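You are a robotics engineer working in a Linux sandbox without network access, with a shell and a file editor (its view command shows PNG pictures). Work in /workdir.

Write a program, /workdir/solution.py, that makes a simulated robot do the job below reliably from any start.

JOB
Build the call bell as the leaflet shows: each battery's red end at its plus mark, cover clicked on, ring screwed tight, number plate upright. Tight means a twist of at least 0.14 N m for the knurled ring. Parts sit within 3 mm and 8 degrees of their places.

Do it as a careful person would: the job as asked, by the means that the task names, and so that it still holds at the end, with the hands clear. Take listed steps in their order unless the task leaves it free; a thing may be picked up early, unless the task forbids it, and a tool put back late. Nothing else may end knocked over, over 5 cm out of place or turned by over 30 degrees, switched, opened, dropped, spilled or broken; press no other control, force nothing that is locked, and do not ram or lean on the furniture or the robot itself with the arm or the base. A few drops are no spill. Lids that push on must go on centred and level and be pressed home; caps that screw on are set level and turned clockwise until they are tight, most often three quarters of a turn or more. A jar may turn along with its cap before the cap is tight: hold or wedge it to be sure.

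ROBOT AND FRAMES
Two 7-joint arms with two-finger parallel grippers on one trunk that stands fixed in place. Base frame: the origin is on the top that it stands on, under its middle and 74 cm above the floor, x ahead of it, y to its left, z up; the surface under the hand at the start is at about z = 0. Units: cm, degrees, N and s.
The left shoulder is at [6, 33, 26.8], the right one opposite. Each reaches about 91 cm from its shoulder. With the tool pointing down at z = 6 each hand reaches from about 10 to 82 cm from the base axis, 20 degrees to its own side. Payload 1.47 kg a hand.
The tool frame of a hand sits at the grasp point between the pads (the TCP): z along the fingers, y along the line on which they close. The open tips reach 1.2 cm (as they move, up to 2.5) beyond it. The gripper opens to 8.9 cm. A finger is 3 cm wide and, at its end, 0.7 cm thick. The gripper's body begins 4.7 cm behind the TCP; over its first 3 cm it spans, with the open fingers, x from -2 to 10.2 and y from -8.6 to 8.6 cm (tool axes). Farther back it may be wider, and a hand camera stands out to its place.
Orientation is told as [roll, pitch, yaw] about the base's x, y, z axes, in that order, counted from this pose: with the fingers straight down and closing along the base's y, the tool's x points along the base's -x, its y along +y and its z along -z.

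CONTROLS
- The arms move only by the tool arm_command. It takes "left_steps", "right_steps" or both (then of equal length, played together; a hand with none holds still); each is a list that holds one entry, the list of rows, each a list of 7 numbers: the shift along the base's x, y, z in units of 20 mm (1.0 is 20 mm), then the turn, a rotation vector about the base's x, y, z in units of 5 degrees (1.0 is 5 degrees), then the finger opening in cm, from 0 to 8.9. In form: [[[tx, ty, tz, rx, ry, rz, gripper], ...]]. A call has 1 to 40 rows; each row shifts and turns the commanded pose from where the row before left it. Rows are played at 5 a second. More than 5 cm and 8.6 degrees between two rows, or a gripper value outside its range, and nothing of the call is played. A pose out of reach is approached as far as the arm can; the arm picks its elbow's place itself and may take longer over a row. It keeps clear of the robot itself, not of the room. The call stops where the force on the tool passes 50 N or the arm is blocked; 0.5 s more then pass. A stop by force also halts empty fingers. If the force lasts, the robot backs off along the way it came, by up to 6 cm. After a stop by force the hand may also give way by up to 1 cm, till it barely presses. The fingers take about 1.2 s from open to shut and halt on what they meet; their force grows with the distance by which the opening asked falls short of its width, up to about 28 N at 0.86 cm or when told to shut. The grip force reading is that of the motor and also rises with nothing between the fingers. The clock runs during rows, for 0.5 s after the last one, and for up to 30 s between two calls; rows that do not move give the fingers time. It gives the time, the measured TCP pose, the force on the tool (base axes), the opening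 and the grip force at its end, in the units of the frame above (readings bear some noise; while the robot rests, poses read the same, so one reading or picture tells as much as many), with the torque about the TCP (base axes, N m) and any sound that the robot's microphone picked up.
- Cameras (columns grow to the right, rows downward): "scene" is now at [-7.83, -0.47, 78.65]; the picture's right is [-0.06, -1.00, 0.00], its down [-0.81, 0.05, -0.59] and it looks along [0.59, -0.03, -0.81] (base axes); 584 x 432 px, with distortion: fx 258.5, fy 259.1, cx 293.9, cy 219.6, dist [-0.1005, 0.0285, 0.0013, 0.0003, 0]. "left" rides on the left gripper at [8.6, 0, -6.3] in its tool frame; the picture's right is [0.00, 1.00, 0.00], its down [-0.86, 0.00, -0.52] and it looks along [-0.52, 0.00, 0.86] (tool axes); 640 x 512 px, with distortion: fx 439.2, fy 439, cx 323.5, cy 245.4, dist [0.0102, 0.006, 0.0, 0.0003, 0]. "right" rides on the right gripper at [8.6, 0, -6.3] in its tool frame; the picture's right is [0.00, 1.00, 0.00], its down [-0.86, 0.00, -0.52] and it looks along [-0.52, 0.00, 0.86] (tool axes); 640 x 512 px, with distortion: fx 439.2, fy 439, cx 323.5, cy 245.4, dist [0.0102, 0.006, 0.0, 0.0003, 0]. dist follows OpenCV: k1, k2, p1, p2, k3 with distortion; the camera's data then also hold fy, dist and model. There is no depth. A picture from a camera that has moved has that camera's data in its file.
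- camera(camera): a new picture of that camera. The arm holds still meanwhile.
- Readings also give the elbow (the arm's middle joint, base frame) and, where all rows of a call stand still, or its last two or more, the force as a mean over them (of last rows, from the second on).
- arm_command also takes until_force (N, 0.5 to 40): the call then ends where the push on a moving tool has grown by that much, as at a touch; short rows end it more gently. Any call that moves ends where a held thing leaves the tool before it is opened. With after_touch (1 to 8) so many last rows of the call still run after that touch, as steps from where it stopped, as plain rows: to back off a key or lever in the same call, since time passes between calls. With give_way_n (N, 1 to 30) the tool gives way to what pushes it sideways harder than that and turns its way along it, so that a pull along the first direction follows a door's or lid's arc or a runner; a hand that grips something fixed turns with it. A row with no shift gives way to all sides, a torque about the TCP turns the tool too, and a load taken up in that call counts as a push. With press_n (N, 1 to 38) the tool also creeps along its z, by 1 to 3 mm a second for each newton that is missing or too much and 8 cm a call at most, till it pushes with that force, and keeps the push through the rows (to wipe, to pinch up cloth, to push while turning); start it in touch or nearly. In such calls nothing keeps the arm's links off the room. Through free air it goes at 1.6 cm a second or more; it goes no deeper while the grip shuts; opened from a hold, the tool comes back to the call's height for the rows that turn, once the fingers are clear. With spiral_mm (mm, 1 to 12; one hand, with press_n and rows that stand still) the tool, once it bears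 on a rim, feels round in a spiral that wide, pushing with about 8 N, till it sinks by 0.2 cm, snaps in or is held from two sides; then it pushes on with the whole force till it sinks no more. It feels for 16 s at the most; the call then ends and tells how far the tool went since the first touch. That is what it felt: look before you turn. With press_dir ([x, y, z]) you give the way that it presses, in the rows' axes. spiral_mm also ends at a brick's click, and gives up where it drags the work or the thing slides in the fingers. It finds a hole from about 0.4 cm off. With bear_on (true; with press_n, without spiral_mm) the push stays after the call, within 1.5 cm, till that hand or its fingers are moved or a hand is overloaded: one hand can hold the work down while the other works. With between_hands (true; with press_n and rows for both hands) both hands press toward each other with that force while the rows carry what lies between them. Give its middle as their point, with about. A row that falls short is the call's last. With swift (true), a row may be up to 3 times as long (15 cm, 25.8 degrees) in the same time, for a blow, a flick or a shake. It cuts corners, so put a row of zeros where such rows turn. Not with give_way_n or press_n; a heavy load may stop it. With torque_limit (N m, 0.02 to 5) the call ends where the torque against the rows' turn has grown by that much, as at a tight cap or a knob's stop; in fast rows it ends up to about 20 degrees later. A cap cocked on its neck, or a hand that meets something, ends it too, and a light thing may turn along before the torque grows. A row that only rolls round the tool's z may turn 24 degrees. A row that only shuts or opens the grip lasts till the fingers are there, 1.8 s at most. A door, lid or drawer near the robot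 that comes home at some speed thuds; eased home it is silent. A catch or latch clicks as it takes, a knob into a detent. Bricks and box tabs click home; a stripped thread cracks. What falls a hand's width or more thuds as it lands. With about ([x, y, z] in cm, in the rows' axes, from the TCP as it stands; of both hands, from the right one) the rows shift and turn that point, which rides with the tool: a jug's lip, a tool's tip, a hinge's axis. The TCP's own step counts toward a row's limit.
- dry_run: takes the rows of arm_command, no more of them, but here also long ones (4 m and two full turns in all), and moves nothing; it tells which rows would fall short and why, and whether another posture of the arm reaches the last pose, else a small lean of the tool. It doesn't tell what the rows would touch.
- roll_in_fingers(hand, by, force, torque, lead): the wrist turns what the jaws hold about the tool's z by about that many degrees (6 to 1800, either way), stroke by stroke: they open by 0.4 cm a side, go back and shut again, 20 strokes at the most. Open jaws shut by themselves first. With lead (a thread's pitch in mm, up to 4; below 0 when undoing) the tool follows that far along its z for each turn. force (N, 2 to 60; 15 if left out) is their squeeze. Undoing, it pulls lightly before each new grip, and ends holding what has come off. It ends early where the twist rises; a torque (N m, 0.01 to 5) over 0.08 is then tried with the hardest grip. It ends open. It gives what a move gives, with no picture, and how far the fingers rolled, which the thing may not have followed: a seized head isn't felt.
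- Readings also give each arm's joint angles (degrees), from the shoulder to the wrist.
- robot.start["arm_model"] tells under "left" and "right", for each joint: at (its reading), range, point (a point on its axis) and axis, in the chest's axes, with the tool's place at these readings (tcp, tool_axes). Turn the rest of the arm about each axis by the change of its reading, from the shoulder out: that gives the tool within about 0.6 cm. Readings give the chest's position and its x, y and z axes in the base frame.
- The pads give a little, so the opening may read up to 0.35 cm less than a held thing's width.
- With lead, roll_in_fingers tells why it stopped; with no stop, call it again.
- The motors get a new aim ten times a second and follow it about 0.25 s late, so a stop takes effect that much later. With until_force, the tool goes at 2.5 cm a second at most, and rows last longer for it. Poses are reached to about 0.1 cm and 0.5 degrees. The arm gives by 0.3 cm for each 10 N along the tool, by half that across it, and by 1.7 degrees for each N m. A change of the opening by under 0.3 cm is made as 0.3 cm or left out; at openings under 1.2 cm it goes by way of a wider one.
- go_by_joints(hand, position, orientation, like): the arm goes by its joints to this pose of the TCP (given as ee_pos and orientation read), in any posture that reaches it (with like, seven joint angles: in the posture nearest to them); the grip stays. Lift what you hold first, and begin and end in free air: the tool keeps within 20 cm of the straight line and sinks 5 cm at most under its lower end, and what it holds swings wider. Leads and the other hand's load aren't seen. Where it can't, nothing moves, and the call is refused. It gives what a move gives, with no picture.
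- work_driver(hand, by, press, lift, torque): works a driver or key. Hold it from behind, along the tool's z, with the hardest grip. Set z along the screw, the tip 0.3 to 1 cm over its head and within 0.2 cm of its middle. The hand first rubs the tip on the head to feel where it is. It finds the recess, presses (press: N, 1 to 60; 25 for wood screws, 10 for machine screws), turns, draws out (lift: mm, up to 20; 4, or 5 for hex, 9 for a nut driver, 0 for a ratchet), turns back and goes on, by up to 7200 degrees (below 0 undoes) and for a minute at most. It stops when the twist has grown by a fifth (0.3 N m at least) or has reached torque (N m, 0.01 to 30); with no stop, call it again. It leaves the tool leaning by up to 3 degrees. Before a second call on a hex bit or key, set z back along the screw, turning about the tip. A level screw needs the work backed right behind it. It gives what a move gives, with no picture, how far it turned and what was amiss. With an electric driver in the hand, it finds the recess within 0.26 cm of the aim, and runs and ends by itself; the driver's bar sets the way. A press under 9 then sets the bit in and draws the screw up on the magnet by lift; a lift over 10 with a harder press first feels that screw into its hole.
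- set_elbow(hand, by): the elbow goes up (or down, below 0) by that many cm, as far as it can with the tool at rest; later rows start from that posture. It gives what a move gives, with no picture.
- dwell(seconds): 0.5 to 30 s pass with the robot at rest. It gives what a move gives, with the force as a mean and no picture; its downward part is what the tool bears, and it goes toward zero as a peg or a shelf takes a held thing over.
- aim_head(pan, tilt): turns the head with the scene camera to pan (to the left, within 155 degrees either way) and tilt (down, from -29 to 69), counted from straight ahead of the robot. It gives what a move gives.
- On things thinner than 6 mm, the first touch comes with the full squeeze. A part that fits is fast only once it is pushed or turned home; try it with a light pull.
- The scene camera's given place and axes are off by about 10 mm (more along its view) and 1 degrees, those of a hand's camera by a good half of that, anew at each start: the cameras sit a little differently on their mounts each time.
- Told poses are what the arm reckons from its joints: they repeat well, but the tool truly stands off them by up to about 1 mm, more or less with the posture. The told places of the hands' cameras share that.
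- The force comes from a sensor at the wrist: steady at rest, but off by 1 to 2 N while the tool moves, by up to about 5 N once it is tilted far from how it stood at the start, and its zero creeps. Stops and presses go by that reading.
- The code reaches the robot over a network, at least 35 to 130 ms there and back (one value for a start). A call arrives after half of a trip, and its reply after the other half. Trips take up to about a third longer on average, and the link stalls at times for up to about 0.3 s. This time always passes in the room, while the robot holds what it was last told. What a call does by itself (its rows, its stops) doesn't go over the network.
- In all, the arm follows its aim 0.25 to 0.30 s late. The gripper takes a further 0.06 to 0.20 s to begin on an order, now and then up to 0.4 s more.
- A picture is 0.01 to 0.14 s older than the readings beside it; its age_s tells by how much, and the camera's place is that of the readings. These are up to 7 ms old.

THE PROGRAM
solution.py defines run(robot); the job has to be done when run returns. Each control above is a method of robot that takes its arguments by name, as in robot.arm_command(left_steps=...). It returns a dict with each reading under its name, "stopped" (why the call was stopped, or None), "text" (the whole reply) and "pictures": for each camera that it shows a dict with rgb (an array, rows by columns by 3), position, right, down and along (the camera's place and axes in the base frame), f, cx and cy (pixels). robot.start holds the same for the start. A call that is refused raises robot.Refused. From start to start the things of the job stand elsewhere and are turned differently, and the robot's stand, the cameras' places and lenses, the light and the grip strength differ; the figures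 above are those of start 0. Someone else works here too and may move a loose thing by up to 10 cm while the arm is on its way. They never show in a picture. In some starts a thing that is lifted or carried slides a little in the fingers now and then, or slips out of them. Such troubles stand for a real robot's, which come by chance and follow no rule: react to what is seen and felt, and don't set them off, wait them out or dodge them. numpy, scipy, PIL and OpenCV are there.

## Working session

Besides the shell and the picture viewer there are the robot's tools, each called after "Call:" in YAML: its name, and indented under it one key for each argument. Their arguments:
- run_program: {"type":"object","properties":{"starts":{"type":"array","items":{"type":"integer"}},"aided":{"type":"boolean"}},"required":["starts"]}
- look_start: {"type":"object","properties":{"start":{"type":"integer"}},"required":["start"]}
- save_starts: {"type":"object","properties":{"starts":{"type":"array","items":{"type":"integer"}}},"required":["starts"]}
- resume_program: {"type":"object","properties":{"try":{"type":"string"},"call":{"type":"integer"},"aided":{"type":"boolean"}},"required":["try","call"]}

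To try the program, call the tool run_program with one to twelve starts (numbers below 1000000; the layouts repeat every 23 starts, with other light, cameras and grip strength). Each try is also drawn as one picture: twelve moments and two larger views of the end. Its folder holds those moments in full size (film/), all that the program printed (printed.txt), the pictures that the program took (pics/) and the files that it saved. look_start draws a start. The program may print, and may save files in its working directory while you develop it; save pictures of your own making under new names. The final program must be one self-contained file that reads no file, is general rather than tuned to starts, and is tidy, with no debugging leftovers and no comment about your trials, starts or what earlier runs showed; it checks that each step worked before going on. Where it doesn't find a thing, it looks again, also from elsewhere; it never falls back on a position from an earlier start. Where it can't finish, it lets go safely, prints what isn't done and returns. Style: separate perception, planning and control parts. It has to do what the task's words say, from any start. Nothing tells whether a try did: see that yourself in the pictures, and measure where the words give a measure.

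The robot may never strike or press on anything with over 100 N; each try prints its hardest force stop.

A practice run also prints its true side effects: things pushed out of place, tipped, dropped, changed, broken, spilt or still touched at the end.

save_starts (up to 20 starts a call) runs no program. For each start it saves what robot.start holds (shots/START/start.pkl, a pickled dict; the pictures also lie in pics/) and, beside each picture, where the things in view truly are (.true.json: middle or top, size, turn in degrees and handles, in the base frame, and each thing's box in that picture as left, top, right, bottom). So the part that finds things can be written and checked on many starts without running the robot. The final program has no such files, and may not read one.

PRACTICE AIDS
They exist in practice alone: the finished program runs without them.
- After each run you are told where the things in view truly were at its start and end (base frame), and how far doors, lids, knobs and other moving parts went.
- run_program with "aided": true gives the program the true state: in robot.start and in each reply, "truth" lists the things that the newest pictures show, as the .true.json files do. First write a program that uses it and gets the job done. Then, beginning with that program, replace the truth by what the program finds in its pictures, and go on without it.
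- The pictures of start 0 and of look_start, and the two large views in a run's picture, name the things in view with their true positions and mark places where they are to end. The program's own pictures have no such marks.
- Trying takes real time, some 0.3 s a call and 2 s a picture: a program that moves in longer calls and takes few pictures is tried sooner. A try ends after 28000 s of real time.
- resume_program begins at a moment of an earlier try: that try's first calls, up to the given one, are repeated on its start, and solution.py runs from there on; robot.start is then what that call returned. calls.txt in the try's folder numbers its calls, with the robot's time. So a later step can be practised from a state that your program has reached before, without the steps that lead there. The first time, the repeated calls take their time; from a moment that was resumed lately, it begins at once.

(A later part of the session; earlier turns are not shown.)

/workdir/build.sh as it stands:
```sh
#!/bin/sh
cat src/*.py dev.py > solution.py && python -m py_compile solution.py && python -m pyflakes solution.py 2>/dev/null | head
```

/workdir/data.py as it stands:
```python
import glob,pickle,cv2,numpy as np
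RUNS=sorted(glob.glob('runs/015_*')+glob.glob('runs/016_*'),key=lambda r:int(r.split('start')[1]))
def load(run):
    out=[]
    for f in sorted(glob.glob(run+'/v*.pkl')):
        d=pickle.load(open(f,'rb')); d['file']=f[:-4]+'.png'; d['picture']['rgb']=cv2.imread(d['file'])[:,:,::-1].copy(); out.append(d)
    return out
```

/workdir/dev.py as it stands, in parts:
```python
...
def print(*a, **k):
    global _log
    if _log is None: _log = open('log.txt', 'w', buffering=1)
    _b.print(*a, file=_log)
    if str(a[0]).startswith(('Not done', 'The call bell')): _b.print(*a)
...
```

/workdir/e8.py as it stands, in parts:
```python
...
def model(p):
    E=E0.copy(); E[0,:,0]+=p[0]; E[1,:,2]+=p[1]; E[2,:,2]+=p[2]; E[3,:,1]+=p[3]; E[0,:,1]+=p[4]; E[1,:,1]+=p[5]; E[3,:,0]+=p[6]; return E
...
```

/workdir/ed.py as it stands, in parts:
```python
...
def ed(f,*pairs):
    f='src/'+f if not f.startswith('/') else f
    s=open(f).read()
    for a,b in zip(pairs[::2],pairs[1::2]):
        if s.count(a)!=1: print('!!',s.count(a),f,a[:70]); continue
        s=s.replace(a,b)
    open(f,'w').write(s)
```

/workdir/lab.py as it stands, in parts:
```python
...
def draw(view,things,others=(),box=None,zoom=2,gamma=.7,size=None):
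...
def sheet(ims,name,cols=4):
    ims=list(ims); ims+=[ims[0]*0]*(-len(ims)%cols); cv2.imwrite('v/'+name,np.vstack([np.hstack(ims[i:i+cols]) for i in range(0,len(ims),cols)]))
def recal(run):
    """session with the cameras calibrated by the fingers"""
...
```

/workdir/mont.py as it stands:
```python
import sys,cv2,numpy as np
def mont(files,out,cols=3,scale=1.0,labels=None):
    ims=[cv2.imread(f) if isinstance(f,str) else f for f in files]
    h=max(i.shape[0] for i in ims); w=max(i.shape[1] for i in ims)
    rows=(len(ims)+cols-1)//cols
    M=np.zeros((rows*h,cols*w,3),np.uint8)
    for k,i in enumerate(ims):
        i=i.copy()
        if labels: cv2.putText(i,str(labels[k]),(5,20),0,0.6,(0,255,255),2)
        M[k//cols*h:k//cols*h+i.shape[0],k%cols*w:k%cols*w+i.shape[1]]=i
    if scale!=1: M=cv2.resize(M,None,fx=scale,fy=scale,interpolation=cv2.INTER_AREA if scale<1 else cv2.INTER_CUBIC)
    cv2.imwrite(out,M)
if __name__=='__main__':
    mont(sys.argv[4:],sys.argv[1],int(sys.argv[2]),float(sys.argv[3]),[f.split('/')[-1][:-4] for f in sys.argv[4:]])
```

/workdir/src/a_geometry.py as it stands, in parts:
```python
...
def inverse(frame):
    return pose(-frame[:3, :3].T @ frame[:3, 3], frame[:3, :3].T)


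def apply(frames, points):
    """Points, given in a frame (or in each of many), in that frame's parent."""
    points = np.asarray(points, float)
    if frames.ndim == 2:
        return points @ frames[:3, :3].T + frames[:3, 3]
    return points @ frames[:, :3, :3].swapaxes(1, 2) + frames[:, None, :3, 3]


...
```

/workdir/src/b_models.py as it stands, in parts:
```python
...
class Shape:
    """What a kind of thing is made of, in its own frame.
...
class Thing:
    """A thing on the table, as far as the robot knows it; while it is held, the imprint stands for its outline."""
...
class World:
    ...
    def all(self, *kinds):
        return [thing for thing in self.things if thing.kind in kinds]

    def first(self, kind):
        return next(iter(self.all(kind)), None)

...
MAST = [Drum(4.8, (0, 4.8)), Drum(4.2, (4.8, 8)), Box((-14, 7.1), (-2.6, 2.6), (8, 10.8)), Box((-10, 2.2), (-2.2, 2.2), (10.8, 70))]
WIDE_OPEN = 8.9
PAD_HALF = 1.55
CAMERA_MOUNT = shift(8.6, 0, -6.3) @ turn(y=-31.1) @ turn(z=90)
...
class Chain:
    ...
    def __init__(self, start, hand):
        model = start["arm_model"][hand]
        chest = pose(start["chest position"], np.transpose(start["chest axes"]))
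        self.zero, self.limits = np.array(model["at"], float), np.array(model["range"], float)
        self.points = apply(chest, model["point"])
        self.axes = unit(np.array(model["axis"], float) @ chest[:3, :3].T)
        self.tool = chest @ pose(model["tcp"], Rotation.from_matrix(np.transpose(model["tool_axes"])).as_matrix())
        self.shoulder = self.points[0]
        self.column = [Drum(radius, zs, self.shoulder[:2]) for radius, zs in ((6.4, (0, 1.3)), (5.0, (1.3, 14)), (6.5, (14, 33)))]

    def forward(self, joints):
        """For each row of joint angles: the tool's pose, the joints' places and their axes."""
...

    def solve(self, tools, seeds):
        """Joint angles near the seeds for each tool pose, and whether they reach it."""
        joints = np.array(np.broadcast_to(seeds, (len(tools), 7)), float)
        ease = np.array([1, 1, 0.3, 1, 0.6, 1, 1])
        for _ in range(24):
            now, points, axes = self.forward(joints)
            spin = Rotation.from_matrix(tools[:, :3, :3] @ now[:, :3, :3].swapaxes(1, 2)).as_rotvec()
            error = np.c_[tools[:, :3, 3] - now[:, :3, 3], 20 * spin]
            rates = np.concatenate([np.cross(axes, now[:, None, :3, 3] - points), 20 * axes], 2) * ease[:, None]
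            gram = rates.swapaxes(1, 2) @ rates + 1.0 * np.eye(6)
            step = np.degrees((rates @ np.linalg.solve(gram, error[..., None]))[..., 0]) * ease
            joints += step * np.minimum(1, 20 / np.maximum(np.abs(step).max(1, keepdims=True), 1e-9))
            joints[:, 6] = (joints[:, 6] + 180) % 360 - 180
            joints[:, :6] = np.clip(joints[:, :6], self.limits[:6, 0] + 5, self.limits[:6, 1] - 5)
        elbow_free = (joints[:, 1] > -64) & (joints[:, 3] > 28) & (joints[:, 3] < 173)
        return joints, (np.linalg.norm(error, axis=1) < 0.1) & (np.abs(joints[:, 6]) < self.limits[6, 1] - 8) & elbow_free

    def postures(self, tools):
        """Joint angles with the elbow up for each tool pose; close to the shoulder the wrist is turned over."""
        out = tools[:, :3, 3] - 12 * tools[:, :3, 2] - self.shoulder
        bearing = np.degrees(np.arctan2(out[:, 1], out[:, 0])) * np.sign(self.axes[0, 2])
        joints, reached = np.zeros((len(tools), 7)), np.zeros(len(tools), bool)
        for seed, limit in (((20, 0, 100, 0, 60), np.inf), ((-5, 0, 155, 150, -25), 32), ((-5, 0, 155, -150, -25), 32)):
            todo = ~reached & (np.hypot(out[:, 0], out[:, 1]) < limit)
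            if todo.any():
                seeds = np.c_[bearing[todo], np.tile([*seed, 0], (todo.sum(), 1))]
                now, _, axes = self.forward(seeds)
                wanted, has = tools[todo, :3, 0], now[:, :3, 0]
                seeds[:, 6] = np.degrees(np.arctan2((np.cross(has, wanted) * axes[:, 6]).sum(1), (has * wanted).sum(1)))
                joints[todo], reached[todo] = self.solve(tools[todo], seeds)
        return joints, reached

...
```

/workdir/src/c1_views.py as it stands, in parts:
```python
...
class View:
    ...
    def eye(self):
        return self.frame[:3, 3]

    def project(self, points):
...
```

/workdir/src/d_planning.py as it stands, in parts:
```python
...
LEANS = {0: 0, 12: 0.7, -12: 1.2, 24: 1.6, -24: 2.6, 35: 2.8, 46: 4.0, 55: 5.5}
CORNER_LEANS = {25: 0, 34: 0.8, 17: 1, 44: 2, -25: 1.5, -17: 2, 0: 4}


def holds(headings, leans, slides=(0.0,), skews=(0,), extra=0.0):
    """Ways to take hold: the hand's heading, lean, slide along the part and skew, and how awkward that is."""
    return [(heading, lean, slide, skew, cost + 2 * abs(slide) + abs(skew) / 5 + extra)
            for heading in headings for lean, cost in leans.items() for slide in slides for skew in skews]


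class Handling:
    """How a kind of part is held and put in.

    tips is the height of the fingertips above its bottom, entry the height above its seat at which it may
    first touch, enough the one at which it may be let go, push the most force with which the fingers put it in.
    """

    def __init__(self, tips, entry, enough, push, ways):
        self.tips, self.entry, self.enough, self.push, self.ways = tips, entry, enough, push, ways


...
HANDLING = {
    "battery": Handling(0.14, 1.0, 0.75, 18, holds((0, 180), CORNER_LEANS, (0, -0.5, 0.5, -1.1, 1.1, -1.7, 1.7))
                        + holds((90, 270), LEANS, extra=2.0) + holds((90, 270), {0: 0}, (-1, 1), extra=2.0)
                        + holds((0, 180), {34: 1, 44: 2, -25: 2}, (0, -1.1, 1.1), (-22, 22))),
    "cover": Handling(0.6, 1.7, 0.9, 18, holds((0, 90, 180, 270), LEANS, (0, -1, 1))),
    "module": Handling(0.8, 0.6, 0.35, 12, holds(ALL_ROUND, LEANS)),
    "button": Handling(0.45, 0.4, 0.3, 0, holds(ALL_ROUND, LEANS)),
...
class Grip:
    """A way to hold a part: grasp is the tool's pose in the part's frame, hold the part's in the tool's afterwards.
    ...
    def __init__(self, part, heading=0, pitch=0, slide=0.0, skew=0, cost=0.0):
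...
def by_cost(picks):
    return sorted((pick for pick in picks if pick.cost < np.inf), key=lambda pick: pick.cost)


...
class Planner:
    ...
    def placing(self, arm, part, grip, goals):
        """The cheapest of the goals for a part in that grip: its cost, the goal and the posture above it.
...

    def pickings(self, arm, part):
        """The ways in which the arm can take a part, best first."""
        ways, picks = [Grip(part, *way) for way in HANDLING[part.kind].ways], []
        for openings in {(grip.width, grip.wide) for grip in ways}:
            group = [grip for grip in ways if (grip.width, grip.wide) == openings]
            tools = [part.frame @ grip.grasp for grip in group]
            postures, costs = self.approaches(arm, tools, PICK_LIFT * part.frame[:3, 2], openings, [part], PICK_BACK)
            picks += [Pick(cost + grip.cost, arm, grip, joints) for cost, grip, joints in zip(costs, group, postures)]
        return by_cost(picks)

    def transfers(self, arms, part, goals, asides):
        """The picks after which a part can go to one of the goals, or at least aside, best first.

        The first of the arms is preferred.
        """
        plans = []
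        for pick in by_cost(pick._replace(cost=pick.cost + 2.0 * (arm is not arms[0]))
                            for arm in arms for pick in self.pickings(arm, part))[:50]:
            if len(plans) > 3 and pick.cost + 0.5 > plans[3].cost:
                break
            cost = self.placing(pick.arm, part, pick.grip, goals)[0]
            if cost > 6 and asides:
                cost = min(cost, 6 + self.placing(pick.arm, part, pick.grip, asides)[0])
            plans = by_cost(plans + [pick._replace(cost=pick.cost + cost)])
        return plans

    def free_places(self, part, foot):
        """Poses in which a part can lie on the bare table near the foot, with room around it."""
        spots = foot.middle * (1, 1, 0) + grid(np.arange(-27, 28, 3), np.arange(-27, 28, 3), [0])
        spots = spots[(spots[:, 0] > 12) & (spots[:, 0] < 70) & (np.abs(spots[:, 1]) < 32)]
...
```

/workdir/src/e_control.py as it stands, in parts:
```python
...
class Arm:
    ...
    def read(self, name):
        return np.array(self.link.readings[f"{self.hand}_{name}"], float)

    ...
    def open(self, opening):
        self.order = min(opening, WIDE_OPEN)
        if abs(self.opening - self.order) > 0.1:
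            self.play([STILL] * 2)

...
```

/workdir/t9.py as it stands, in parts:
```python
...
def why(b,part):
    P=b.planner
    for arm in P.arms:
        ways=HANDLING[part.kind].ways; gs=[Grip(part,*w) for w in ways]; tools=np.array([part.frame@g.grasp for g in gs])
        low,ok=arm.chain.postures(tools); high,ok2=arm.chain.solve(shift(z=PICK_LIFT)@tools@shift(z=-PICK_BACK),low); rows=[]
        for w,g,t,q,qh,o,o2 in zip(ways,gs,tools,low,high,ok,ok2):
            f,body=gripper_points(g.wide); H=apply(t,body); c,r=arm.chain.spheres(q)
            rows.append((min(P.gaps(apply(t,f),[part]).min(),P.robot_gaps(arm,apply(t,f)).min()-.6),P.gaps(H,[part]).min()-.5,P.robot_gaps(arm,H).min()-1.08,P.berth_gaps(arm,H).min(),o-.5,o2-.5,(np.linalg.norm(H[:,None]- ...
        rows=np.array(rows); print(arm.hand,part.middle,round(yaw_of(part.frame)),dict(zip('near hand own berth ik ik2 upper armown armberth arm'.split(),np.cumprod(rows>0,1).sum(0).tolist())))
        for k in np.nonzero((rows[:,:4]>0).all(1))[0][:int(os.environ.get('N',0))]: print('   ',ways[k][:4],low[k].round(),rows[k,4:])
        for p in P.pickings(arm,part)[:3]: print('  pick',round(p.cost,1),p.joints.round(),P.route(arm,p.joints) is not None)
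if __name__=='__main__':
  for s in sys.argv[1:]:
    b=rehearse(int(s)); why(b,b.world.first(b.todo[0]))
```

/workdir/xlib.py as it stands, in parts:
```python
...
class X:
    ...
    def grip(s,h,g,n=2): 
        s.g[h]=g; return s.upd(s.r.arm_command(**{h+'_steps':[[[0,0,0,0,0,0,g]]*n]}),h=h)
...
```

```bash
cd /workdir && ls runs | tr '\n' ' '; cat > e20.py <<'EOF'
from lab import *
ims=[]; M=Thing('foot',np.eye(4)); M.shape=Shape(MAST,{})
for run in sys.argv[1:]:
    cams,V=recal(run); c=[]
    for v in V[1:]:
        if v.name=='scene': continue
        p=v.project(np.array([[3,0,3.],[5,0,10]])); d=np.linalg.norm(v.eye-(3,0,5))
        if (p>40).all() and (p[:,0]<600).all() and (p[:,1]<400).all() and apply(inverse(v.frame),(3,0,3))[2]>0: c.append((d,v))
    c.sort(key=lambda x:x[0]); print(run,[(v.file[-7:-4],v.eye.round().tolist()) for d,v in c[:6]])
    for d,v in c[:3]: ims.append(draw(v,[M],box=(0,0,640,512),zoom=1))
sheet(ims[:6],'a.png',3)
EOF
python e20.py runs/01[56]_start4 runs/*_start27 runs/021_start14
```

```text
002_start1 004_start0 005_start0 006_start0 007_start0 008_start0 009_start0 010_start0 011_start0 012_start0 013_start0 014_start0 015_start14 015_start5 015_start7 016_start1 016_start12 016_start13 016_start18 016_start2 016_start22 016_start24 016_start27 016_start9 017_start0 017_start3 018_start0 019_start0 019_start1 019_start10 019_start14 019_start2 019_start3 019_start6 019_start8 020_start2 021_start0 021_start1 021_start11 021_start14 021_start16 021_start2 021_start5 021_start8 021_start9 022_start0 Traceback (most recent call last):
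  File "/workdir/e20.py", line 4, in <module>
    cams,V=recal(run); c=[]
           ~~~~~^^^^^
  File "/workdir/lab.py", line 47, in recal
    cams,V,T=session(run)
             ~~~~~~~^^^^^
  File "/workdir/lab.py", line 10, in session
    D=load(run); cams={}; V=[]; T=[]; st=pickle.load(open(run+'/start.pkl','rb')); ch={h:Chain(st,h) for h in('left','right')}
                                                     ~~~~^^^^^^^^^^^^^^^^^^^^^^^
FileNotFoundError: [Errno 2] No such file or directory: 'runs/01[56]_start4/start.pkl'
```

```bash
cd /workdir && sed -i 's/c\[:3\]: ims/c[:2]: ims/' e20.py && python e20.py runs/*_start27 runs/021_start14 runs/016_start18
```

```text
runs/016_start27 [('003', [20.0, 21.0, 50.0])]
runs/021_start14 [('003', [27.0, 4.0, 53.0])]
runs/016_start18 [('003', [21.0, 22.0, 49.0])]
```

View /workdir/v/a.png

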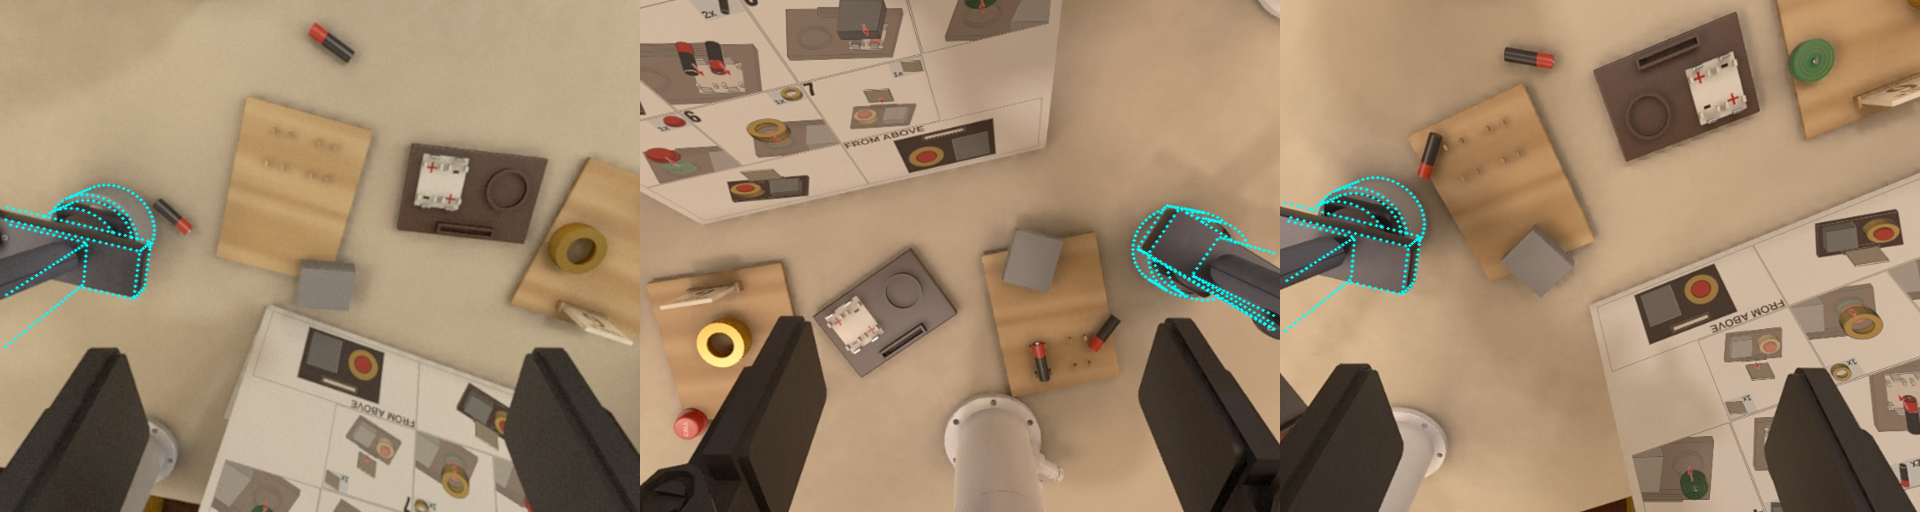

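```bash
cd /workdir && cat > p1.py <<'EOF'
from ed import ed
s=open('src/b_models.py').read()
a=s.index('    def solve(self'); b=s.index('    def postures(')
s=s[:a]+'''    def solve(self, tools, seeds, free_rounds=0):
        """Joint angles near the seeds for each tool pose, and whether they reach it.

        For the first free_rounds, the last joint may go round past its stop.
        """
        joints = np.array(np.broadcast_to(seeds, (len(tools), 7)), float)
        at_stop = np.zeros(joints.shape, bool)
        for index in range(20 + free_rounds):
            now, points, axes = self.forward(joints)
            spin = Rotation.from_matrix(tools[:, :3, :3] @ now[:, :3, :3].swapaxes(1, 2)).as_rotvec()
            error = np.c_[tools[:, :3, 3] - now[:, :3, 3], 20 * spin]
            ease = np.where(at_stop, 0.01, [1, 1, 0.3, 1, 0.6, 1, 1])
            rates = np.concatenate([np.cross(axes, now[:, None, :3, 3] - points), 20 * axes], 2) * ease[..., None]
            gram = rates.swapaxes(1, 2) @ rates + 0.5 * np.eye(6)
            step = np.degrees((rates @ np.linalg.solve(gram, error[..., None]))[..., 0]) * ease
            wanted = joints + step * np.minimum(1, 20 / np.maximum(np.abs(step).max(1, keepdims=True), 1e-9))
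            joints = np.clip(wanted, *self.limits.T)
            if index < free_rounds:
                joints[:, 6] = wanted[:, 6] = (wanted[:, 6] + 180) % 360 - 180
            at_stop = joints != wanted
        return joints, (np.linalg.norm(error, axis=1) < 0.1) & (np.abs(joints[:, 2]) < 75)

'''+s[b:]
open('src/b_models.py','w').write(s)
ed('b_models.py','''        self.zero, self.limits = np.array(model["at"], float), np.array(model["range"], float)
''','''        self.zero = np.array(model["at"], float)
        self.limits = np.clip(np.array(model["range"], float) + (6, -6), EASY_RANGE[:, :1], EASY_RANGE[:, 1:])
''','''WIDE_OPEN = 8.9
''','''EASY_RANGE = np.array([(-170, 170), (-63, 110), (-90, 90), (29, 170), (-170, 170), (-90, 170), (-166, 166)])
WIDE_OPEN = 8.9
''','self.solve(tools[todo], seeds)','self.solve(tools[todo], seeds, 10)')
ed('d_planning.py','''    def __init__(self, tips, entry, enough, push, ways):
        self.tips, self.entry, self.enough, self.push, self.ways = tips, entry, enough, push, ways
''','''    def __init__(self, tips, entry, enough, push, ways, odd_ways=()):
        self.tips, self.entry, self.enough, self.push, self.ways, self.odd_ways = tips, entry, enough, push, ways, odd_ways
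''','''fingers put it in.
''','''fingers put it in.
    The odd ways to take hold are for when none of the others will do.
''','''                        + holds((0, 180), {34: 1, 44: 2, -25: 2}, (0, -1.1, 1.1), (-22, 22))),
    "cover": Handling(0.6, 1.7, 0.9, 18, holds((0, 90, 180, 270), LEANS, (0, -1, 1))),
''','''                        + holds((0, 180), {34: 1, 44: 2, -25: 2}, (0, -1.1, 1.1), (-22, 22)),
                        holds((0, 180), CORNER_LEANS | STEEP_LEANS, (0, -1.1, 1.1, -1.7, 1.7), (0, -12, 12, -24, 24))
                        + holds((90, 270), LEANS, (-0.4, 0.4), extra=2.0)),
    "cover": Handling(0.6, 1.7, 0.9, 18, holds((0, 90, 180, 270), LEANS, (0, -1, 1)),
                      holds((0, 90, 180, 270), LEANS | STEEP_LEANS, (0, -1.8, 1.8), (0, -12, 12))),
''','''-17: 2, 0: 4}
''','''-17: 2, 0: 4}
STEEP_LEANS = {-34: 4, 55: 5.5, 64: 7}
''','''    def pickings(self, arm, part):
        """The ways in which the arm can take a part, best first."""
        ways, picks = [Grip(part, *way) for way in HANDLING[part.kind].ways], []
        for openings in {(grip.width, grip.wide) for grip in ways}:
            group = [grip for grip in ways if''','''    def pickings(self, arm, part, ways):
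        """Those of the ways in which the arm can take a part, best first."""
        grips, picks = [Grip(part, *way) for way in ways], []
        for openings in {(grip.width, grip.wide) for grip in grips}:
            group = [grip for grip in grips if''','''        plans = []
        for pick in by_cost(pick._replace(cost=pick.cost + 2.0 * (arm is not arms[0]))
                            for arm in arms for pick in self.pickings(arm, part))[:50]:
            if len(plans) > 3 and pick.cost + 0.5 > plans[3].cost:
                break
            cost = self.placing(pick.arm, part, pick.grip, goals)[0]
            if cost > 6 and asides:
                cost = min(cost, 6 + self.placing(pick.arm, part, pick.grip, asides)[0])
            plans = by_cost(plans + [pick._replace(cost=pick.cost + cost)])
        return plans
''','''        plans = []
        for ways in (HANDLING[part.kind].ways, HANDLING[part.kind].odd_ways):
            for pick in by_cost(pick._replace(cost=pick.cost + 2.0 * (arm is not arms[0]))
                                for arm in arms for pick in self.pickings(arm, part, ways))[:50]:
                if len(plans) > 3 and pick.cost + 0.5 > plans[3].cost:
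                    break
                cost = self.placing(pick.arm, part, pick.grip, goals)[0]
                if cost > 6 and asides:
                    cost = min(cost, 6 + self.placing(pick.arm, part, pick.grip, asides)[0])
                plans = by_cost(plans + [pick._replace(cost=pick.cost + cost)])
            if plans and plans[0].cost < 12:
                break
        return plans
''')
EOF
python p1.py; sed -i 's/ways=HANDLING\[part.kind\].ways;/ways=HANDLING[part.kind].ways+list(HANDLING[part.kind].odd_ways);/; s/P.pickings(arm,part)/P.pickings(arm,part,ways)/' t9.py; python - <<'EOF'
import pickle,sys; print(pickle.load(open('/workdir/shots/0/start.pkl','rb'))['arm_model']['left']['range'],sys.version)
EOF
export OMP_NUM_THREADS=1 OPENBLAS_NUM_THREADS=1; sed -i 's/b=rehearse(int(s)); why/b=rehearse(int(s)); b.todo and why/' t9.py; (N=6 python t9.py 16 4 > /tmp/a.txt 2>&1 & N=0 python t9.py 5 14 >/tmp/b.txt 2>&1; wait); cat /tmp/a.txt /tmp/b.txt | cut -c1-220
```

```text
[[-175.0, 175.0], [-116.0, 118.0], [-175.0, 175.0], [-3.0, 181.0], [-175.0, 175.0], [-95.0, 178.0], [-175.0, 175.0]] 3.13.15 (main, Aug  5 2026, 12:25:43) [GCC 15.3.0]
16 ok bat:l25 bat:l24 cov:l0 mod:l0 but:l12 rin:l0 pla:l0 legs 75 short  25s
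 4 ok bat:l25 bat:l44 cov:l0 mod:l0 but:l0 rin:l0 pla:l0 legs 75 short  23s
 5 ok bat:r34 bat:r25F cov:r12 mod:r0 but:r0 rin:r0 pla:r0 legs 83 short  28s
14 ok bat:l17F bat:l17F cov:l12 mod:l12 but:l0 rin:l12 pla:l0 legs 100 short [array([  68.,  -34.,  -77.,  170.,  -64.,   38., -128.]), array([  77.,  -46.,  -82.,  170.,  -73.,   49., -132.])] 50s
```

```bash
cd /workdir && ./build.sh
```

```text
(no output)
```

Call:
run_program:
  starts: [4,28,14,39,41,25,9,11]
  aided: true

```text
start 4: the program ran to its end; ended at 726 s after 486 calls; force stops 0; side effects: none; picture: runs/023_start4/film.png
truly, at the start (base frame, cm): call bell foot middle [39.1, 14.2, 1.4], turned -172.0 degrees; bell battery middle [19.9, 25.5, 0.7], turned -109.0 degrees; bell battery middle [6.8, 3.1, 0.7], turned 59.0 degrees; radio module middle [61.4, 18.5, 2.1], turned 65.0 degrees; bell button middle [67.4, 15.7, 1.5], turned -2.0 degrees; table number plate middle [57.4, 3.9, 4.0], turned 176.0 degrees; battery cover middle [26.0, -0.4, 1.8], turned 96.0 degrees; knurled ring middle [52.7, 11.6, 2.1], turned -91.0 degrees; call bell leaflet middle [39.5, -17.4, 13.3], turned 173.0 degrees; bell parts board middle [58.0, 11.4, 1.0], turned 176.0 degrees; battery board middle [19.4, 8.8, 0.9], turned 180.0 degrees
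truly, at the end (base frame, cm): call bell foot middle [38.8, 14.2, 1.4], turned -171.0 degrees; bell battery middle [33.7, 14.6, 2.4], turned -172.0 degrees; bell battery middle [-19.5, 29.3, 0.7], turned 144.0 degrees; radio module middle [61.4, 18.5, 2.1], turned 65.0 degrees; bell button middle [67.4, 15.7, 1.5], turned -2.0 degrees; table number plate middle [57.4, 3.9, 4.0], turned 176.0 degrees; battery cover middle [26.4, -0.3, 1.8], turned 95.0 degrees; knurled ring middle [52.7, 11.6, 2.1], turned -91.0 degrees
Not done: battery, cover, module, button, ring, plate (the battery could not be fitted)

start 28: the program ran to its end; ended at 609 s after 378 calls; force stops 0; side effects: none; picture: runs/023_start28/film.png
truly, at the start (base frame, cm): call bell foot middle [20.5, -2.7, 1.4], turned 128.0 degrees; bell battery middle [12.5, -23.0, 0.7], turned -149.0 degrees; bell battery middle [16.4, -34.3, 0.7], turned -98.0 degrees; radio module middle [20.9, 17.1, 2.1], turned 23.0 degrees; bell button middle [32.9, 26.4, 1.8], turned 108.0 degrees; table number plate middle [35.5, 17.9, 4.0], turned -92.0 degrees; battery cover middle [30.9, -24.2, 2.1], turned 20.0 degrees; knurled ring middle [29.0, 18.1, 2.1], turned -92.0 degrees; call bell leaflet middle [52.3, -0.2, 13.3], turned -81.0 degrees; bell parts board middle [28.0, 18.1, 1.0], turned -92.0 degrees; battery board middle [26.7, -20.4, 0.9], turned -92.0 degrees
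truly, at the end (base frame, cm): call bell foot middle [20.6, -2.9, 1.4], turned 129.0 degrees; bell button middle [23.9, -4.9, 3.8], turned 171.0 degrees; table number plate middle [17.6, -5.3, 4.4], turned 129.0 degrees; battery cover middle [19.2, 0.8, 2.5], turned 129.0 degrees; knurled ring middle [23.8, -5.0, 2.6], turned -138.0 degrees
The call bell is built.

start 14: the program ran to its end; ended at 633 s after 357 calls; force stops 0; side effects: none; picture: runs/023_start14/film.png
truly, at the start (base frame, cm): call bell foot middle [26.4, 24.9, 1.4], turned 65.0 degrees; bell battery middle [6.7, 20.1, 1.7], turned -137.0 degrees; bell battery middle [2.0, 13.2, 1.7], turned -4.0 degrees; radio module middle [30.6, 40.7, 2.1], turned 177.0 degrees; bell button middle [40.9, 50.3, 1.8], turned -60.0 degrees; table number plate middle [45.8, 32.4, 4.0], turned -141.0 degrees; battery cover middle [14.6, 9.7, 2.1], turned 16.0 degrees; knurled ring middle [41.7, 37.4, 2.1], turned -141.0 degrees; call bell leaflet middle [41.9, 4.9, 13.3], turned -137.0 degrees; bell parts board middle [41.0, 38.2, 1.0], turned -141.0 degrees; red uniform t-shirt middle [68.4, 46.4, 4.0], its own corners (two of the hem, then the upper outer ends) [[61.0, 55.7, 0.6], [69.9, 46.4, 0.2], [53.4, 46.8, 0.9], [68.0, 57.1, 0.1]], the middle of its top edge [73.6, 35.8, 0.5], 13% lying open
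truly, at the end (base frame, cm): call bell foot middle [26.1, 25.2, 1.4], turned 64.0 degrees; bell button middle [25.6, 21.3, 3.8], turned 127.0 degrees; table number plate middle [22.7, 26.9, 4.4], turned 64.0 degrees; battery cover middle [28.9, 28.0, 2.5], turned 64.0 degrees; knurled ring middle [25.6, 21.3, 2.6], turned 124.0 degrees
The call bell is built.

start 39: the program ran to its end; ended at 673 s after 391 calls; force stops 0; side effects: none; picture: runs/023_start39/film.png
truly, at the start (base frame, cm): call bell foot middle [46.9, 10.0, 1.4], turned -24.0 degrees; bell battery middle [27.5, 19.8, 1.7], turned -76.0 degrees; bell battery middle [19.2, 20.5, 0.7], turned -75.0 degrees; radio module middle [72.5, 21.1, 2.1], turned -20.0 degrees; bell button middle [75.5, 14.2, 1.4], turned 73.0 degrees; table number plate middle [66.6, 7.5, 4.0], turned -177.0 degrees; battery cover middle [20.9, 5.4, 2.1], turned 1.0 degrees; knurled ring middle [63.8, 13.0, 2.1], turned 103.0 degrees; call bell leaflet middle [46.2, -12.4, 13.3], turned 180.0 degrees; battery board middle [23.1, 10.7, 0.9], turned -168.0 degrees; bell parts board middle [66.1, 15.0, 1.0], turned -177.0 degrees
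truly, at the end (base frame, cm): call bell foot middle [46.9, 9.9, 1.4], turned -25.0 degrees; bell button middle [43.0, 10.3, 3.8], turned 51.0 degrees; table number plate middle [48.6, 13.4, 4.4], turned -25.0 degrees; battery cover middle [49.7, 7.2, 2.5], turned 155.0 degrees; knurled ring middle [43.0, 10.4, 2.6], turned 54.0 degrees
The call bell is built.

start 41: the program ran to its end; ended at 724 s after 400 calls; force stops 0; side effects: none; picture: runs/023_start41/film.png
truly, at the start (base frame, cm): call bell foot middle [28.4, 22.6, 1.4], turned 36.0 degrees; bell battery middle [13.0, 21.6, 0.7], turned 97.0 degrees; bell battery middle [4.7, 9.3, 1.7], turned 171.0 degrees; radio module middle [40.2, 28.8, 2.1], turned -44.0 degrees; bell button middle [55.8, 31.0, 1.8], turned -67.0 degrees; table number plate middle [49.1, 28.3, 4.0], turned -143.0 degrees; battery cover middle [18.6, 0.5, 2.1], turned 60.0 degrees; knurled ring middle [48.5, 38.5, 2.1], turned -110.0 degrees; call bell leaflet middle [48.3, 1.7, 13.3], turned -140.0 degrees; bell parts board middle [44.6, 34.3, 1.0], turned -143.0 degrees; red uniform t-shirt middle [72.0, 39.9, 4.0], its own corners (two of the hem, then the upper outer ends) [[64.7, 49.3, 0.6], [73.5, 39.9, 0.2], [57.0, 40.5, 0.9], [71.7, 50.6, 0.1]], the middle of its top edge [77.1, 29.2, 0.5], 13% lying open
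truly, at the end (base frame, cm): call bell foot middle [28.3, 22.8, 1.4], turned 37.0 degrees; bell button middle [26.1, 19.5, 3.8], turned 54.0 degrees; table number plate middle [26.0, 25.9, 4.4], turned 38.0 degrees; battery cover middle [32.0, 24.0, 2.5], turned -143.0 degrees; knurled ring middle [26.1, 19.6, 2.6], turned -163.0 degrees
The call bell is built.

start 25: the program ran to its end; ended at 718 s after 452 calls; force stops 0; side effects: none; picture: runs/023_start25/film.png
truly, at the start (base frame, cm): call bell foot middle [19.9, 3.1, 1.4], turned -128.0 degrees; bell battery middle [13.6, -8.9, 0.7], turned 132.0 degrees; bell battery middle [17.3, -29.0, 0.7], turned 85.0 degrees; radio module middle [17.0, 21.9, 1.8], turned 7.0 degrees; bell button middle [35.3, 14.5, 1.6], turned -131.0 degrees; table number plate middle [35.0, 23.6, 4.0], turned -95.0 degrees; battery cover middle [27.0, -20.9, 2.1], turned 38.0 degrees; knurled ring middle [25.3, 29.9, 2.1], turned 39.0 degrees; call bell leaflet middle [52.4, 7.4, 13.3], turned -100.0 degrees; battery board middle [26.4, -15.8, 0.9], turned -96.0 degrees; bell parts board middle [27.5, 24.3, 1.0], turned -95.0 degrees
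truly, at the end (base frame, cm): call bell foot middle [19.7, 2.9, 1.4], turned -128.0 degrees; bell button middle [21.1, 6.6, 3.8], turned -153.0 degrees; table number plate middle [22.8, 0.5, 4.4], turned -128.0 degrees; battery cover middle [16.5, 0.8, 2.5], turned 52.0 degrees; knurled ring middle [21.1, 6.6, 2.6], turned -15.0 degrees; red uniform t-shirt middle [41.0, 48.0, 4.0], its own corners (two of the hem, then the upper outer ends) [[29.2, 49.1, 0.6], [42.1, 49.1, 0.2], [30.3, 37.6, 0.9], [33.1, 55.2, 0.1]], the middle of its top edge [52.3, 44.4, 0.5], 13% lying open
The call bell is built.

start 9: the program ran to its end; ended at 681 s after 404 calls; force stops 0; side effects: none; picture: runs/023_start9/film.png
truly, at the start (base frame, cm): call bell foot middle [46.3, 12.6, 1.4], turned -173.0 degrees; bell battery middle [28.2, 14.1, 1.7], turned 100.0 degrees; bell battery middle [20.0, 15.0, 1.7], turned -87.0 degrees; radio module middle [57.3, 25.9, 2.1], turned -54.0 degrees; bell button middle [63.5, 15.4, 1.8], turned -31.0 degrees; table number plate middle [66.3, 10.0, 4.0], turned -177.0 degrees; battery cover middle [25.1, 3.8, 2.1], turned -117.0 degrees; knurled ring middle [75.0, 14.6, 2.0], turned 90.0 degrees; call bell leaflet middle [45.6, -10.8, 13.3], turned -171.0 degrees; battery board middle [23.5, 12.9, 0.9], turned 180.0 degrees; bell parts board middle [65.9, 17.5, 1.0], turned -177.0 degrees
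truly, at the end (base frame, cm): call bell foot middle [46.0, 12.7, 1.4], turned -171.0 degrees; bell button middle [49.5, 14.4, 3.8], turned -7.0 degrees; table number plate middle [46.7, 8.8, 4.4], turned -171.0 degrees; battery cover middle [42.2, 13.3, 2.5], turned -171.0 degrees; knurled ring middle [49.5, 14.5, 2.6], turned 136.0 degrees
The call bell is built.

start 11: the program ran to its end; ended at 588 s after 336 calls; force stops 0; side effects: none; picture: runs/023_start11/film.png
truly, at the start (base frame, cm): call bell foot middle [48.4, 12.6, 1.4], turned -61.0 degrees; bell battery middle [30.1, 22.7, 0.7], turned -101.0 degrees; bell battery middle [22.0, 14.1, 1.7], turned -50.0 degrees; radio module middle [61.6, 10.8, 2.1], turned 12.0 degrees; bell button middle [71.8, 20.1, 1.5], turned -30.0 degrees; table number plate middle [67.9, 2.4, 4.0], turned 179.0 degrees; battery cover middle [28.2, 1.1, 2.1], turned 83.0 degrees; knurled ring middle [68.1, 8.9, 2.1], turned 179.0 degrees; call bell leaflet middle [54.7, -15.8, 13.3], turned -176.0 degrees; battery board middle [28.6, 10.4, 0.9], turned -178.0 degrees; bell parts board middle [68.1, 9.9, 1.0], turned 179.0 degrees
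truly, at the end (base frame, cm): call bell foot middle [48.2, 12.6, 1.4], turned -62.0 degrees; bell button middle [45.5, 15.2, 3.8], turned -107.0 degrees; table number plate middle [51.7, 14.4, 4.4], turned -62.0 degrees; battery cover middle [48.9, 8.8, 2.5], turned 118.0 degrees; knurled ring middle [45.4, 15.3, 2.6], turned -108.0 degrees
The call bell is built.
```

```bash
cd /workdir; cp -r src src_v3; cat > tb.py <<'EOF'
import sys,glob,re
for r in sorted(glob.glob('runs/%s*'%sys.argv[1]),key=lambda r:int(r.split('start')[1])):
    L=open(r+'/log.txt').read().split('\n'); n=0; out=[]; ref=0; F=0; cpu=0
    for l in L:
        m=re.match(r'\s+#(\d+)',l)
        if m: n=int(m.group(1))
        m=re.search(r'cpu ?([\d.]+)',l)
        if m: cpu=max(cpu,float(m.group(1)))
        ref+='REFUSED' in l
        m=re.match(r'(battery|cover|module|button|ring|plate): (.*)',l)
        if m: out.append('#%d %s:%s'%(n,m.group(1)[:3],m.group(2).replace('the ','').replace(m.group(1)+' ','')[:34]))
        if l.startswith('again'): out.append('#%d again%s'%(n,'' if '[(' in l else '(0)'))
        if 'Traceback' in l: out.append('CRASH')
        if 'thud' in l: out.append('#%d THUD'%n)
    print(r[5:],'ref',ref,'cpu',cpu,'|','; '.join(out))
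EOF
python tb.py 023; cat lg.py | head -20
```

```text
023_start4 ref 2 cpu 11.0 | #80 bat:slipped out of fingers; #86 again(0); #88 again(0); #90 again(0); #98 again(0); #117 again(0); #117 bat:is nowhere to be seen; #121 again(0); #123 again(0); #125 again(0); #135 again(0); #154 again(0); #154 bat:is nowhere to be seen; #158 again(0); #160 again(0); #162 again(0); #172 again(0); #191 again(0); #191 bat:is nowhere to be seen; #195 again(0); #197 again(0); #199 again(0); #209 again(0); #228 again(0); #228 bat:is nowhere to be seen; #232 again(0); #234 again(0); #236 again(0); #245 again(0); #264 again(0); #264 bat:is nowhere to be seen; #268 again(0); #270 again(0); #272 again(0); #281 again(0); #300 again(0); #300 bat:is nowhere to be seen; #304 again(0); #306 again(0); #308 again(0); #317 again(0); #336 again(0); #336 bat:is nowhere to be seen; #340 again(0); #342 again(0); #344 again(0); #354 again(0); #373 again(0); #373 bat:is nowhere to be seen; #377 again(0); #379 again(0); #381 again(0); #391 again(0); #410 again(0); #410 bat:is nowhere to be seen; #414 again(0); #416 again(0); #418 again(0); #428 again(0); #447 again(0); #447 bat:is nowhere to be seen; #451 again(0); #453 again(0); #455 again(0); #465 again(0); #484 again(0); #484 bat:is nowhere to be seen
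023_start9 ref 2 cpu 11.0 | #203 but:it did not go into its seat; #211 but:it did not go into its seat; #270 rin:it did not go into its seat
023_start11 ref 0 cpu 11.6 | 
023_start14 ref 7 cpu 11.6 | 
023_start25 ref 8 cpu 10.7 | #207 mod:is no longer where it was; #218 but:is no longer where it was; #222 again; #276 but:it did not go into its seat; #285 but:it did not go into its seat; #314 but:it did not go into its seat; #323 but:it did not go into its seat
023_start28 ref 5 cpu 11.0 | #320 pla:has slid in fingers; #330 pla:has slid in fingers
023_start39 ref 3 cpu 11.5 | #91 bat:it did not go into its seat; #105 bat:it did not go into its seat; #214 mod:slipped out of fingers; #218 again; #375 pla:it did not go into its seat
023_start41 ref 3 cpu 11.3 | #320 pla:has slid in fingers; #337 pla:it did not go into its seat; #346 pla:it did not go into its seat
import sys,re,glob
# lg.py run [mode] [from] [to]: mode s = only the program's prints, a = all
r=glob.glob('runs/'+sys.argv[1])[0]; mode=sys.argv[2] if len(sys.argv)>2 else 's'
a,b=(int(sys.argv[3]),int(sys.argv[4])) if len(sys.argv)>4 else (0,1e9); n=0; pic=0
for l in open(r+'/log.txt'):
    m=re.match(r'\s+#(\d+)',l)
    if m: n=int(m.group(1))
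    p=re.search(r'picture (\d+)',l)
    if p: pic=int(p.group(1))
    if not a<=n<=b: continue
    l=re.sub(r'\[ +','[',re.sub(r' +',' ',l.rstrip())).replace(' ]',']')
    l=re.sub(r"\[?[\"'](left|right) joints allow[^\]]*\][\"'],? ?\]?",'',l)
    l=re.sub(r"'stops so far[^']*',? ?",'',l).replace('np.float64','').replace(' []','')
    if not m: print('%d/p%d'%(n,pic),l[:330])
    elif mode=='a' or 'REFUSED' in l or re.search(r"\[['\"]",l) and 'TOUCH' not in l: print(l[:420])
```

```bash
cd /workdir && python lg.py 023_start4 a 62 83 | cut -c1-200
```

```text
 #62 picture 18 left cpu 0.0
 #63 t109 cpu3.6 go l [11.96, 4.1, 14.8] [0.0, -13.0, -150.2] F [-0.1, 0.4, -0.2] Mz -0.01 w 5.0 q [69, -31, 2, 160, 18, 50, 88] dq 0
 #64 t111 cpu0.0 go l [13.09, -0.76, 17.33] [0.2, -13.0, 149.9] F [0.0, 0.4, -0.1] Mz 0.01 w 5.0 q [71, -13, 1, 139, 10, 64, 37] dq 0
 #65 picture 19 left cpu 0.0
65/p19  level 0.89 0.92 tilt 12.9
65/p19 locate battery [6.76 3.07 0.68] yaw -31.2 tilt 0.0 [0.8 0.71]
65/p19  misfit 31.91 -1.72 50.0
65/p19 plans [('left', (22.7), 10.2), ('right', (24.1), 10.2), ('left', (26.5), 12.5), ('left', (27.8), 13.7)]
 #66 t116 cpu3.3 ar l [13.09, -0.74, 17.33] [0.2, -12.9, 150.1] F [-0.1, 0.3, 0.2] Mz 0.0 w 3.54
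 #67 t118 cpu0.3 go l [34.38, 11.79, 13.56] [-0.2, -12.9, 105.0] F [-0.1, 0.0, 0.0] Mz 0.01 w 3.54 q [43, -6, -2, 139, -9, 58, -29] dq 3
 #68 t121 cpu0.0 go l [11.32, 1.79, 8.11] [-0.1, 44.1, -7.1] F [-0.1, 0.3, 0.2] Mz 0.02 w 3.54 q [50, 8, 8, 139, 35, 68, -152] dq 6
 #69 picture 20 left cpu 0.0
69/p20  check battery 0.83 [-0.04 0.04 -0. 0.01 0.01 -0.29]
 #70 t124 cpu0.0 ar l [8.87, 2.11, 5.8] [-0.1, 44.1, -7.5] F [-0.2, 0.1, -0.2] Mz 0.01 w 3.54 {'until_force': 12}
 #71 t125 cpu0.0 ar l [9.07, 2.05, 5.78] [0.1, 43.6, -7.8] F [0.0, 0.2, 0.2] Mz 0.01 w 3.54 {'until_force': 12}
 #72 t126 cpu0.0 ar l [8.95, 2.15, 5.73] [-0.1, 44.0, -7.5] F [-0.1, 0.3, 0.2] Mz 0.02 w 3.54 {'until_force': 12}
 #73 t128 cpu0.0 ar l [9.07, 2.15, 3.12] [0.0, 44.1, -7.5] F [-0.1, 0.2, 0.0] Mz 0.02 w 3.54 {'until_force': 5}
 #74 t130 cpu0.0 ar l [9.09, 2.14, 3.02] [0.6, 44.2, -7.0] F [0.7, 0.3, 0.3] Mz 0.01 w 1.39
 #75 picture 21 left cpu 0.0
75/p21  imprint battery 0.70 338 96
75/p21  true-est [0.12 -0.01 0.02]
 #76 t132 cpu0.1 ar l [8.97, 2.16, 5.82] [0.0, 44.1, -7.8] F [0.2, 2.0, -1.3] Mz -0.14 w 1.39
76/p21  placing 5.5
 #77 go_by_joints REFUSED it found no way there; nothing moved [36.71 12.26 8.44] [49.73 22.8 -1.93 116.08 -22.04 80.66 158.13]
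 #78 go_by_joints REFUSED it found no way there; nothing moved [20.84 6.4 5.59] [52.22 16.3 2.68 129.14 7.98 71.93 2.16]
 #79 t134 cpu0.1 go l [14.26, 4.02, 5.53] [40.4, 3.8, 62.8] F [-0.1, 0.2, -0.3] Mz 0.02 w 1.39 q [52, 13, 6, 136, 23, 68, -76] dq 1
 #80 t136 cpu0.0 go l [17.2, 5.07, 5.5] [26.0, -16.4, 90.0] F [0.1, 0.2, 0.3] Mz 0.02 w 0.0 q [54, 8, 4, 140, 16, 61, -38] dq 40 ['stopped (left hand): the held thing left the tool; the commanded pose
80/p21 battery: the battery slipped out of the fingers
 #81 t138 cpu0.4 go l [14.55, 3.44, 11.97] [-0.1, -13.0, 74.9] F [-0.3, 0.3, 0.0] Mz 0.01 w 0.0 q [76, -13, 2, 148, -7, 56, -23] dq 2
 #82 picture 22 left cpu 0.0
 #83 t139 cpu0.5 go l [14.56, 3.44, 21.01] [-0.1, -12.8, 74.9] F [0.1, 0.2, 0.0] Mz 0.02 w 0.0 q [75, -21, 3, 140, -5, 73, -26] dq 1
```

View /workdir/runs/023_start4/film.png

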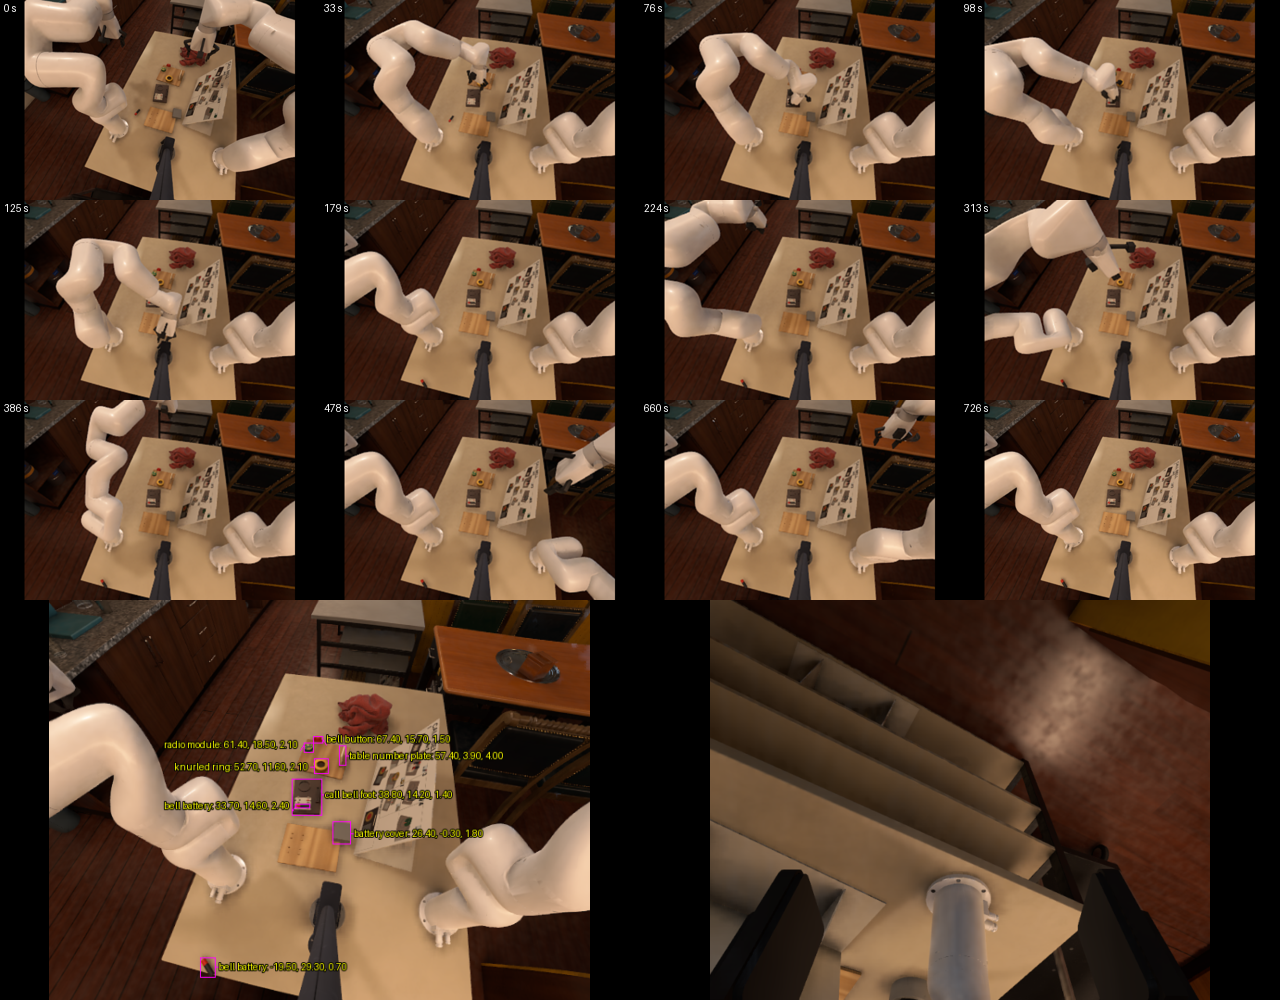

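```bash
cd /workdir && for r in runs/0{19,20,21,23}_*; do python - $r <<'EOF'
import sys,re
L=open(sys.argv[1]+'/log.txt').read().split('\n')
for i,l in enumerate(L):
    if 'slipped out' in l:
        k=l.split(':')[0]; j=max(a for a in range(i) if 'imprint' in L[a]); t0=[re.search(r' t(\d+)',x) for x in L[j-3:j] if re.search(r' t(\d+)',x)][-1].group(1)
        m=re.search(r'#(\d+) t(\d+) \S+ (\w+) \w (\[.*?\])',L[i-1]); f=[x for x in L[i:] if x.startswith('locate '+k) and min(map(float,x.split('[')[-1].strip(']').split()))>.4]
        print(sys.argv[1][5:],k,m.groups(),'held since',t0,'->',f[0][:60] if f else None)
EOF
done
```

```text
021_start1 battery ('39', '75', 'go', '[27.98, 6.51, 12.17]') held since 72 -> locate battery [28.32  6.63  1.68] yaw 94.8 tilt 0.0 [0.72 0
021_start1 battery ('52', '96', 'go', '[33.84, 4.23, 12.91]') held since 93 -> locate battery [25.89  0.83  1.28] yaw 179.5 tilt 16.9 [0.82
021_start11 battery ('38', '77', 'go', '[23.29, 11.7, 9.48]') held since 73 -> locate battery [26.05  4.9   1.44] yaw 11.5 tilt 1.6 [0.8  0
021_start11 battery ('113', '207', 'ar', '[30.66, 22.74, 5.83]') held since 205 -> locate battery [30.24 22.87  0.54] yaw 169.1 tilt 0.0 [0.77 
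023_start39 module ('214', '370', 'go', '[61.81, 8.71, 17.44]') held since 367 -> locate module [57.74  0.09  1.01] yaw -101.3 tilt 0.0 [0.81 
023_start4 battery ('80', '136', 'go', '[17.2, 5.07, 5.5]') held since 130 -> NoneTraceback (most recent call last):
  File "<stdin>", line 5, in <module>
ValueError: max() iterable argument is empty
Traceback (most recent call last):
  File "<stdin>", line 5, in <module>
ValueError: max() iterable argument is empty
Traceback (most recent call last):
  File "<stdin>", line 2, in <module>
FileNotFoundError: [Errno 2] No such file or directory: 'runs/020_start2/log.txt'
```

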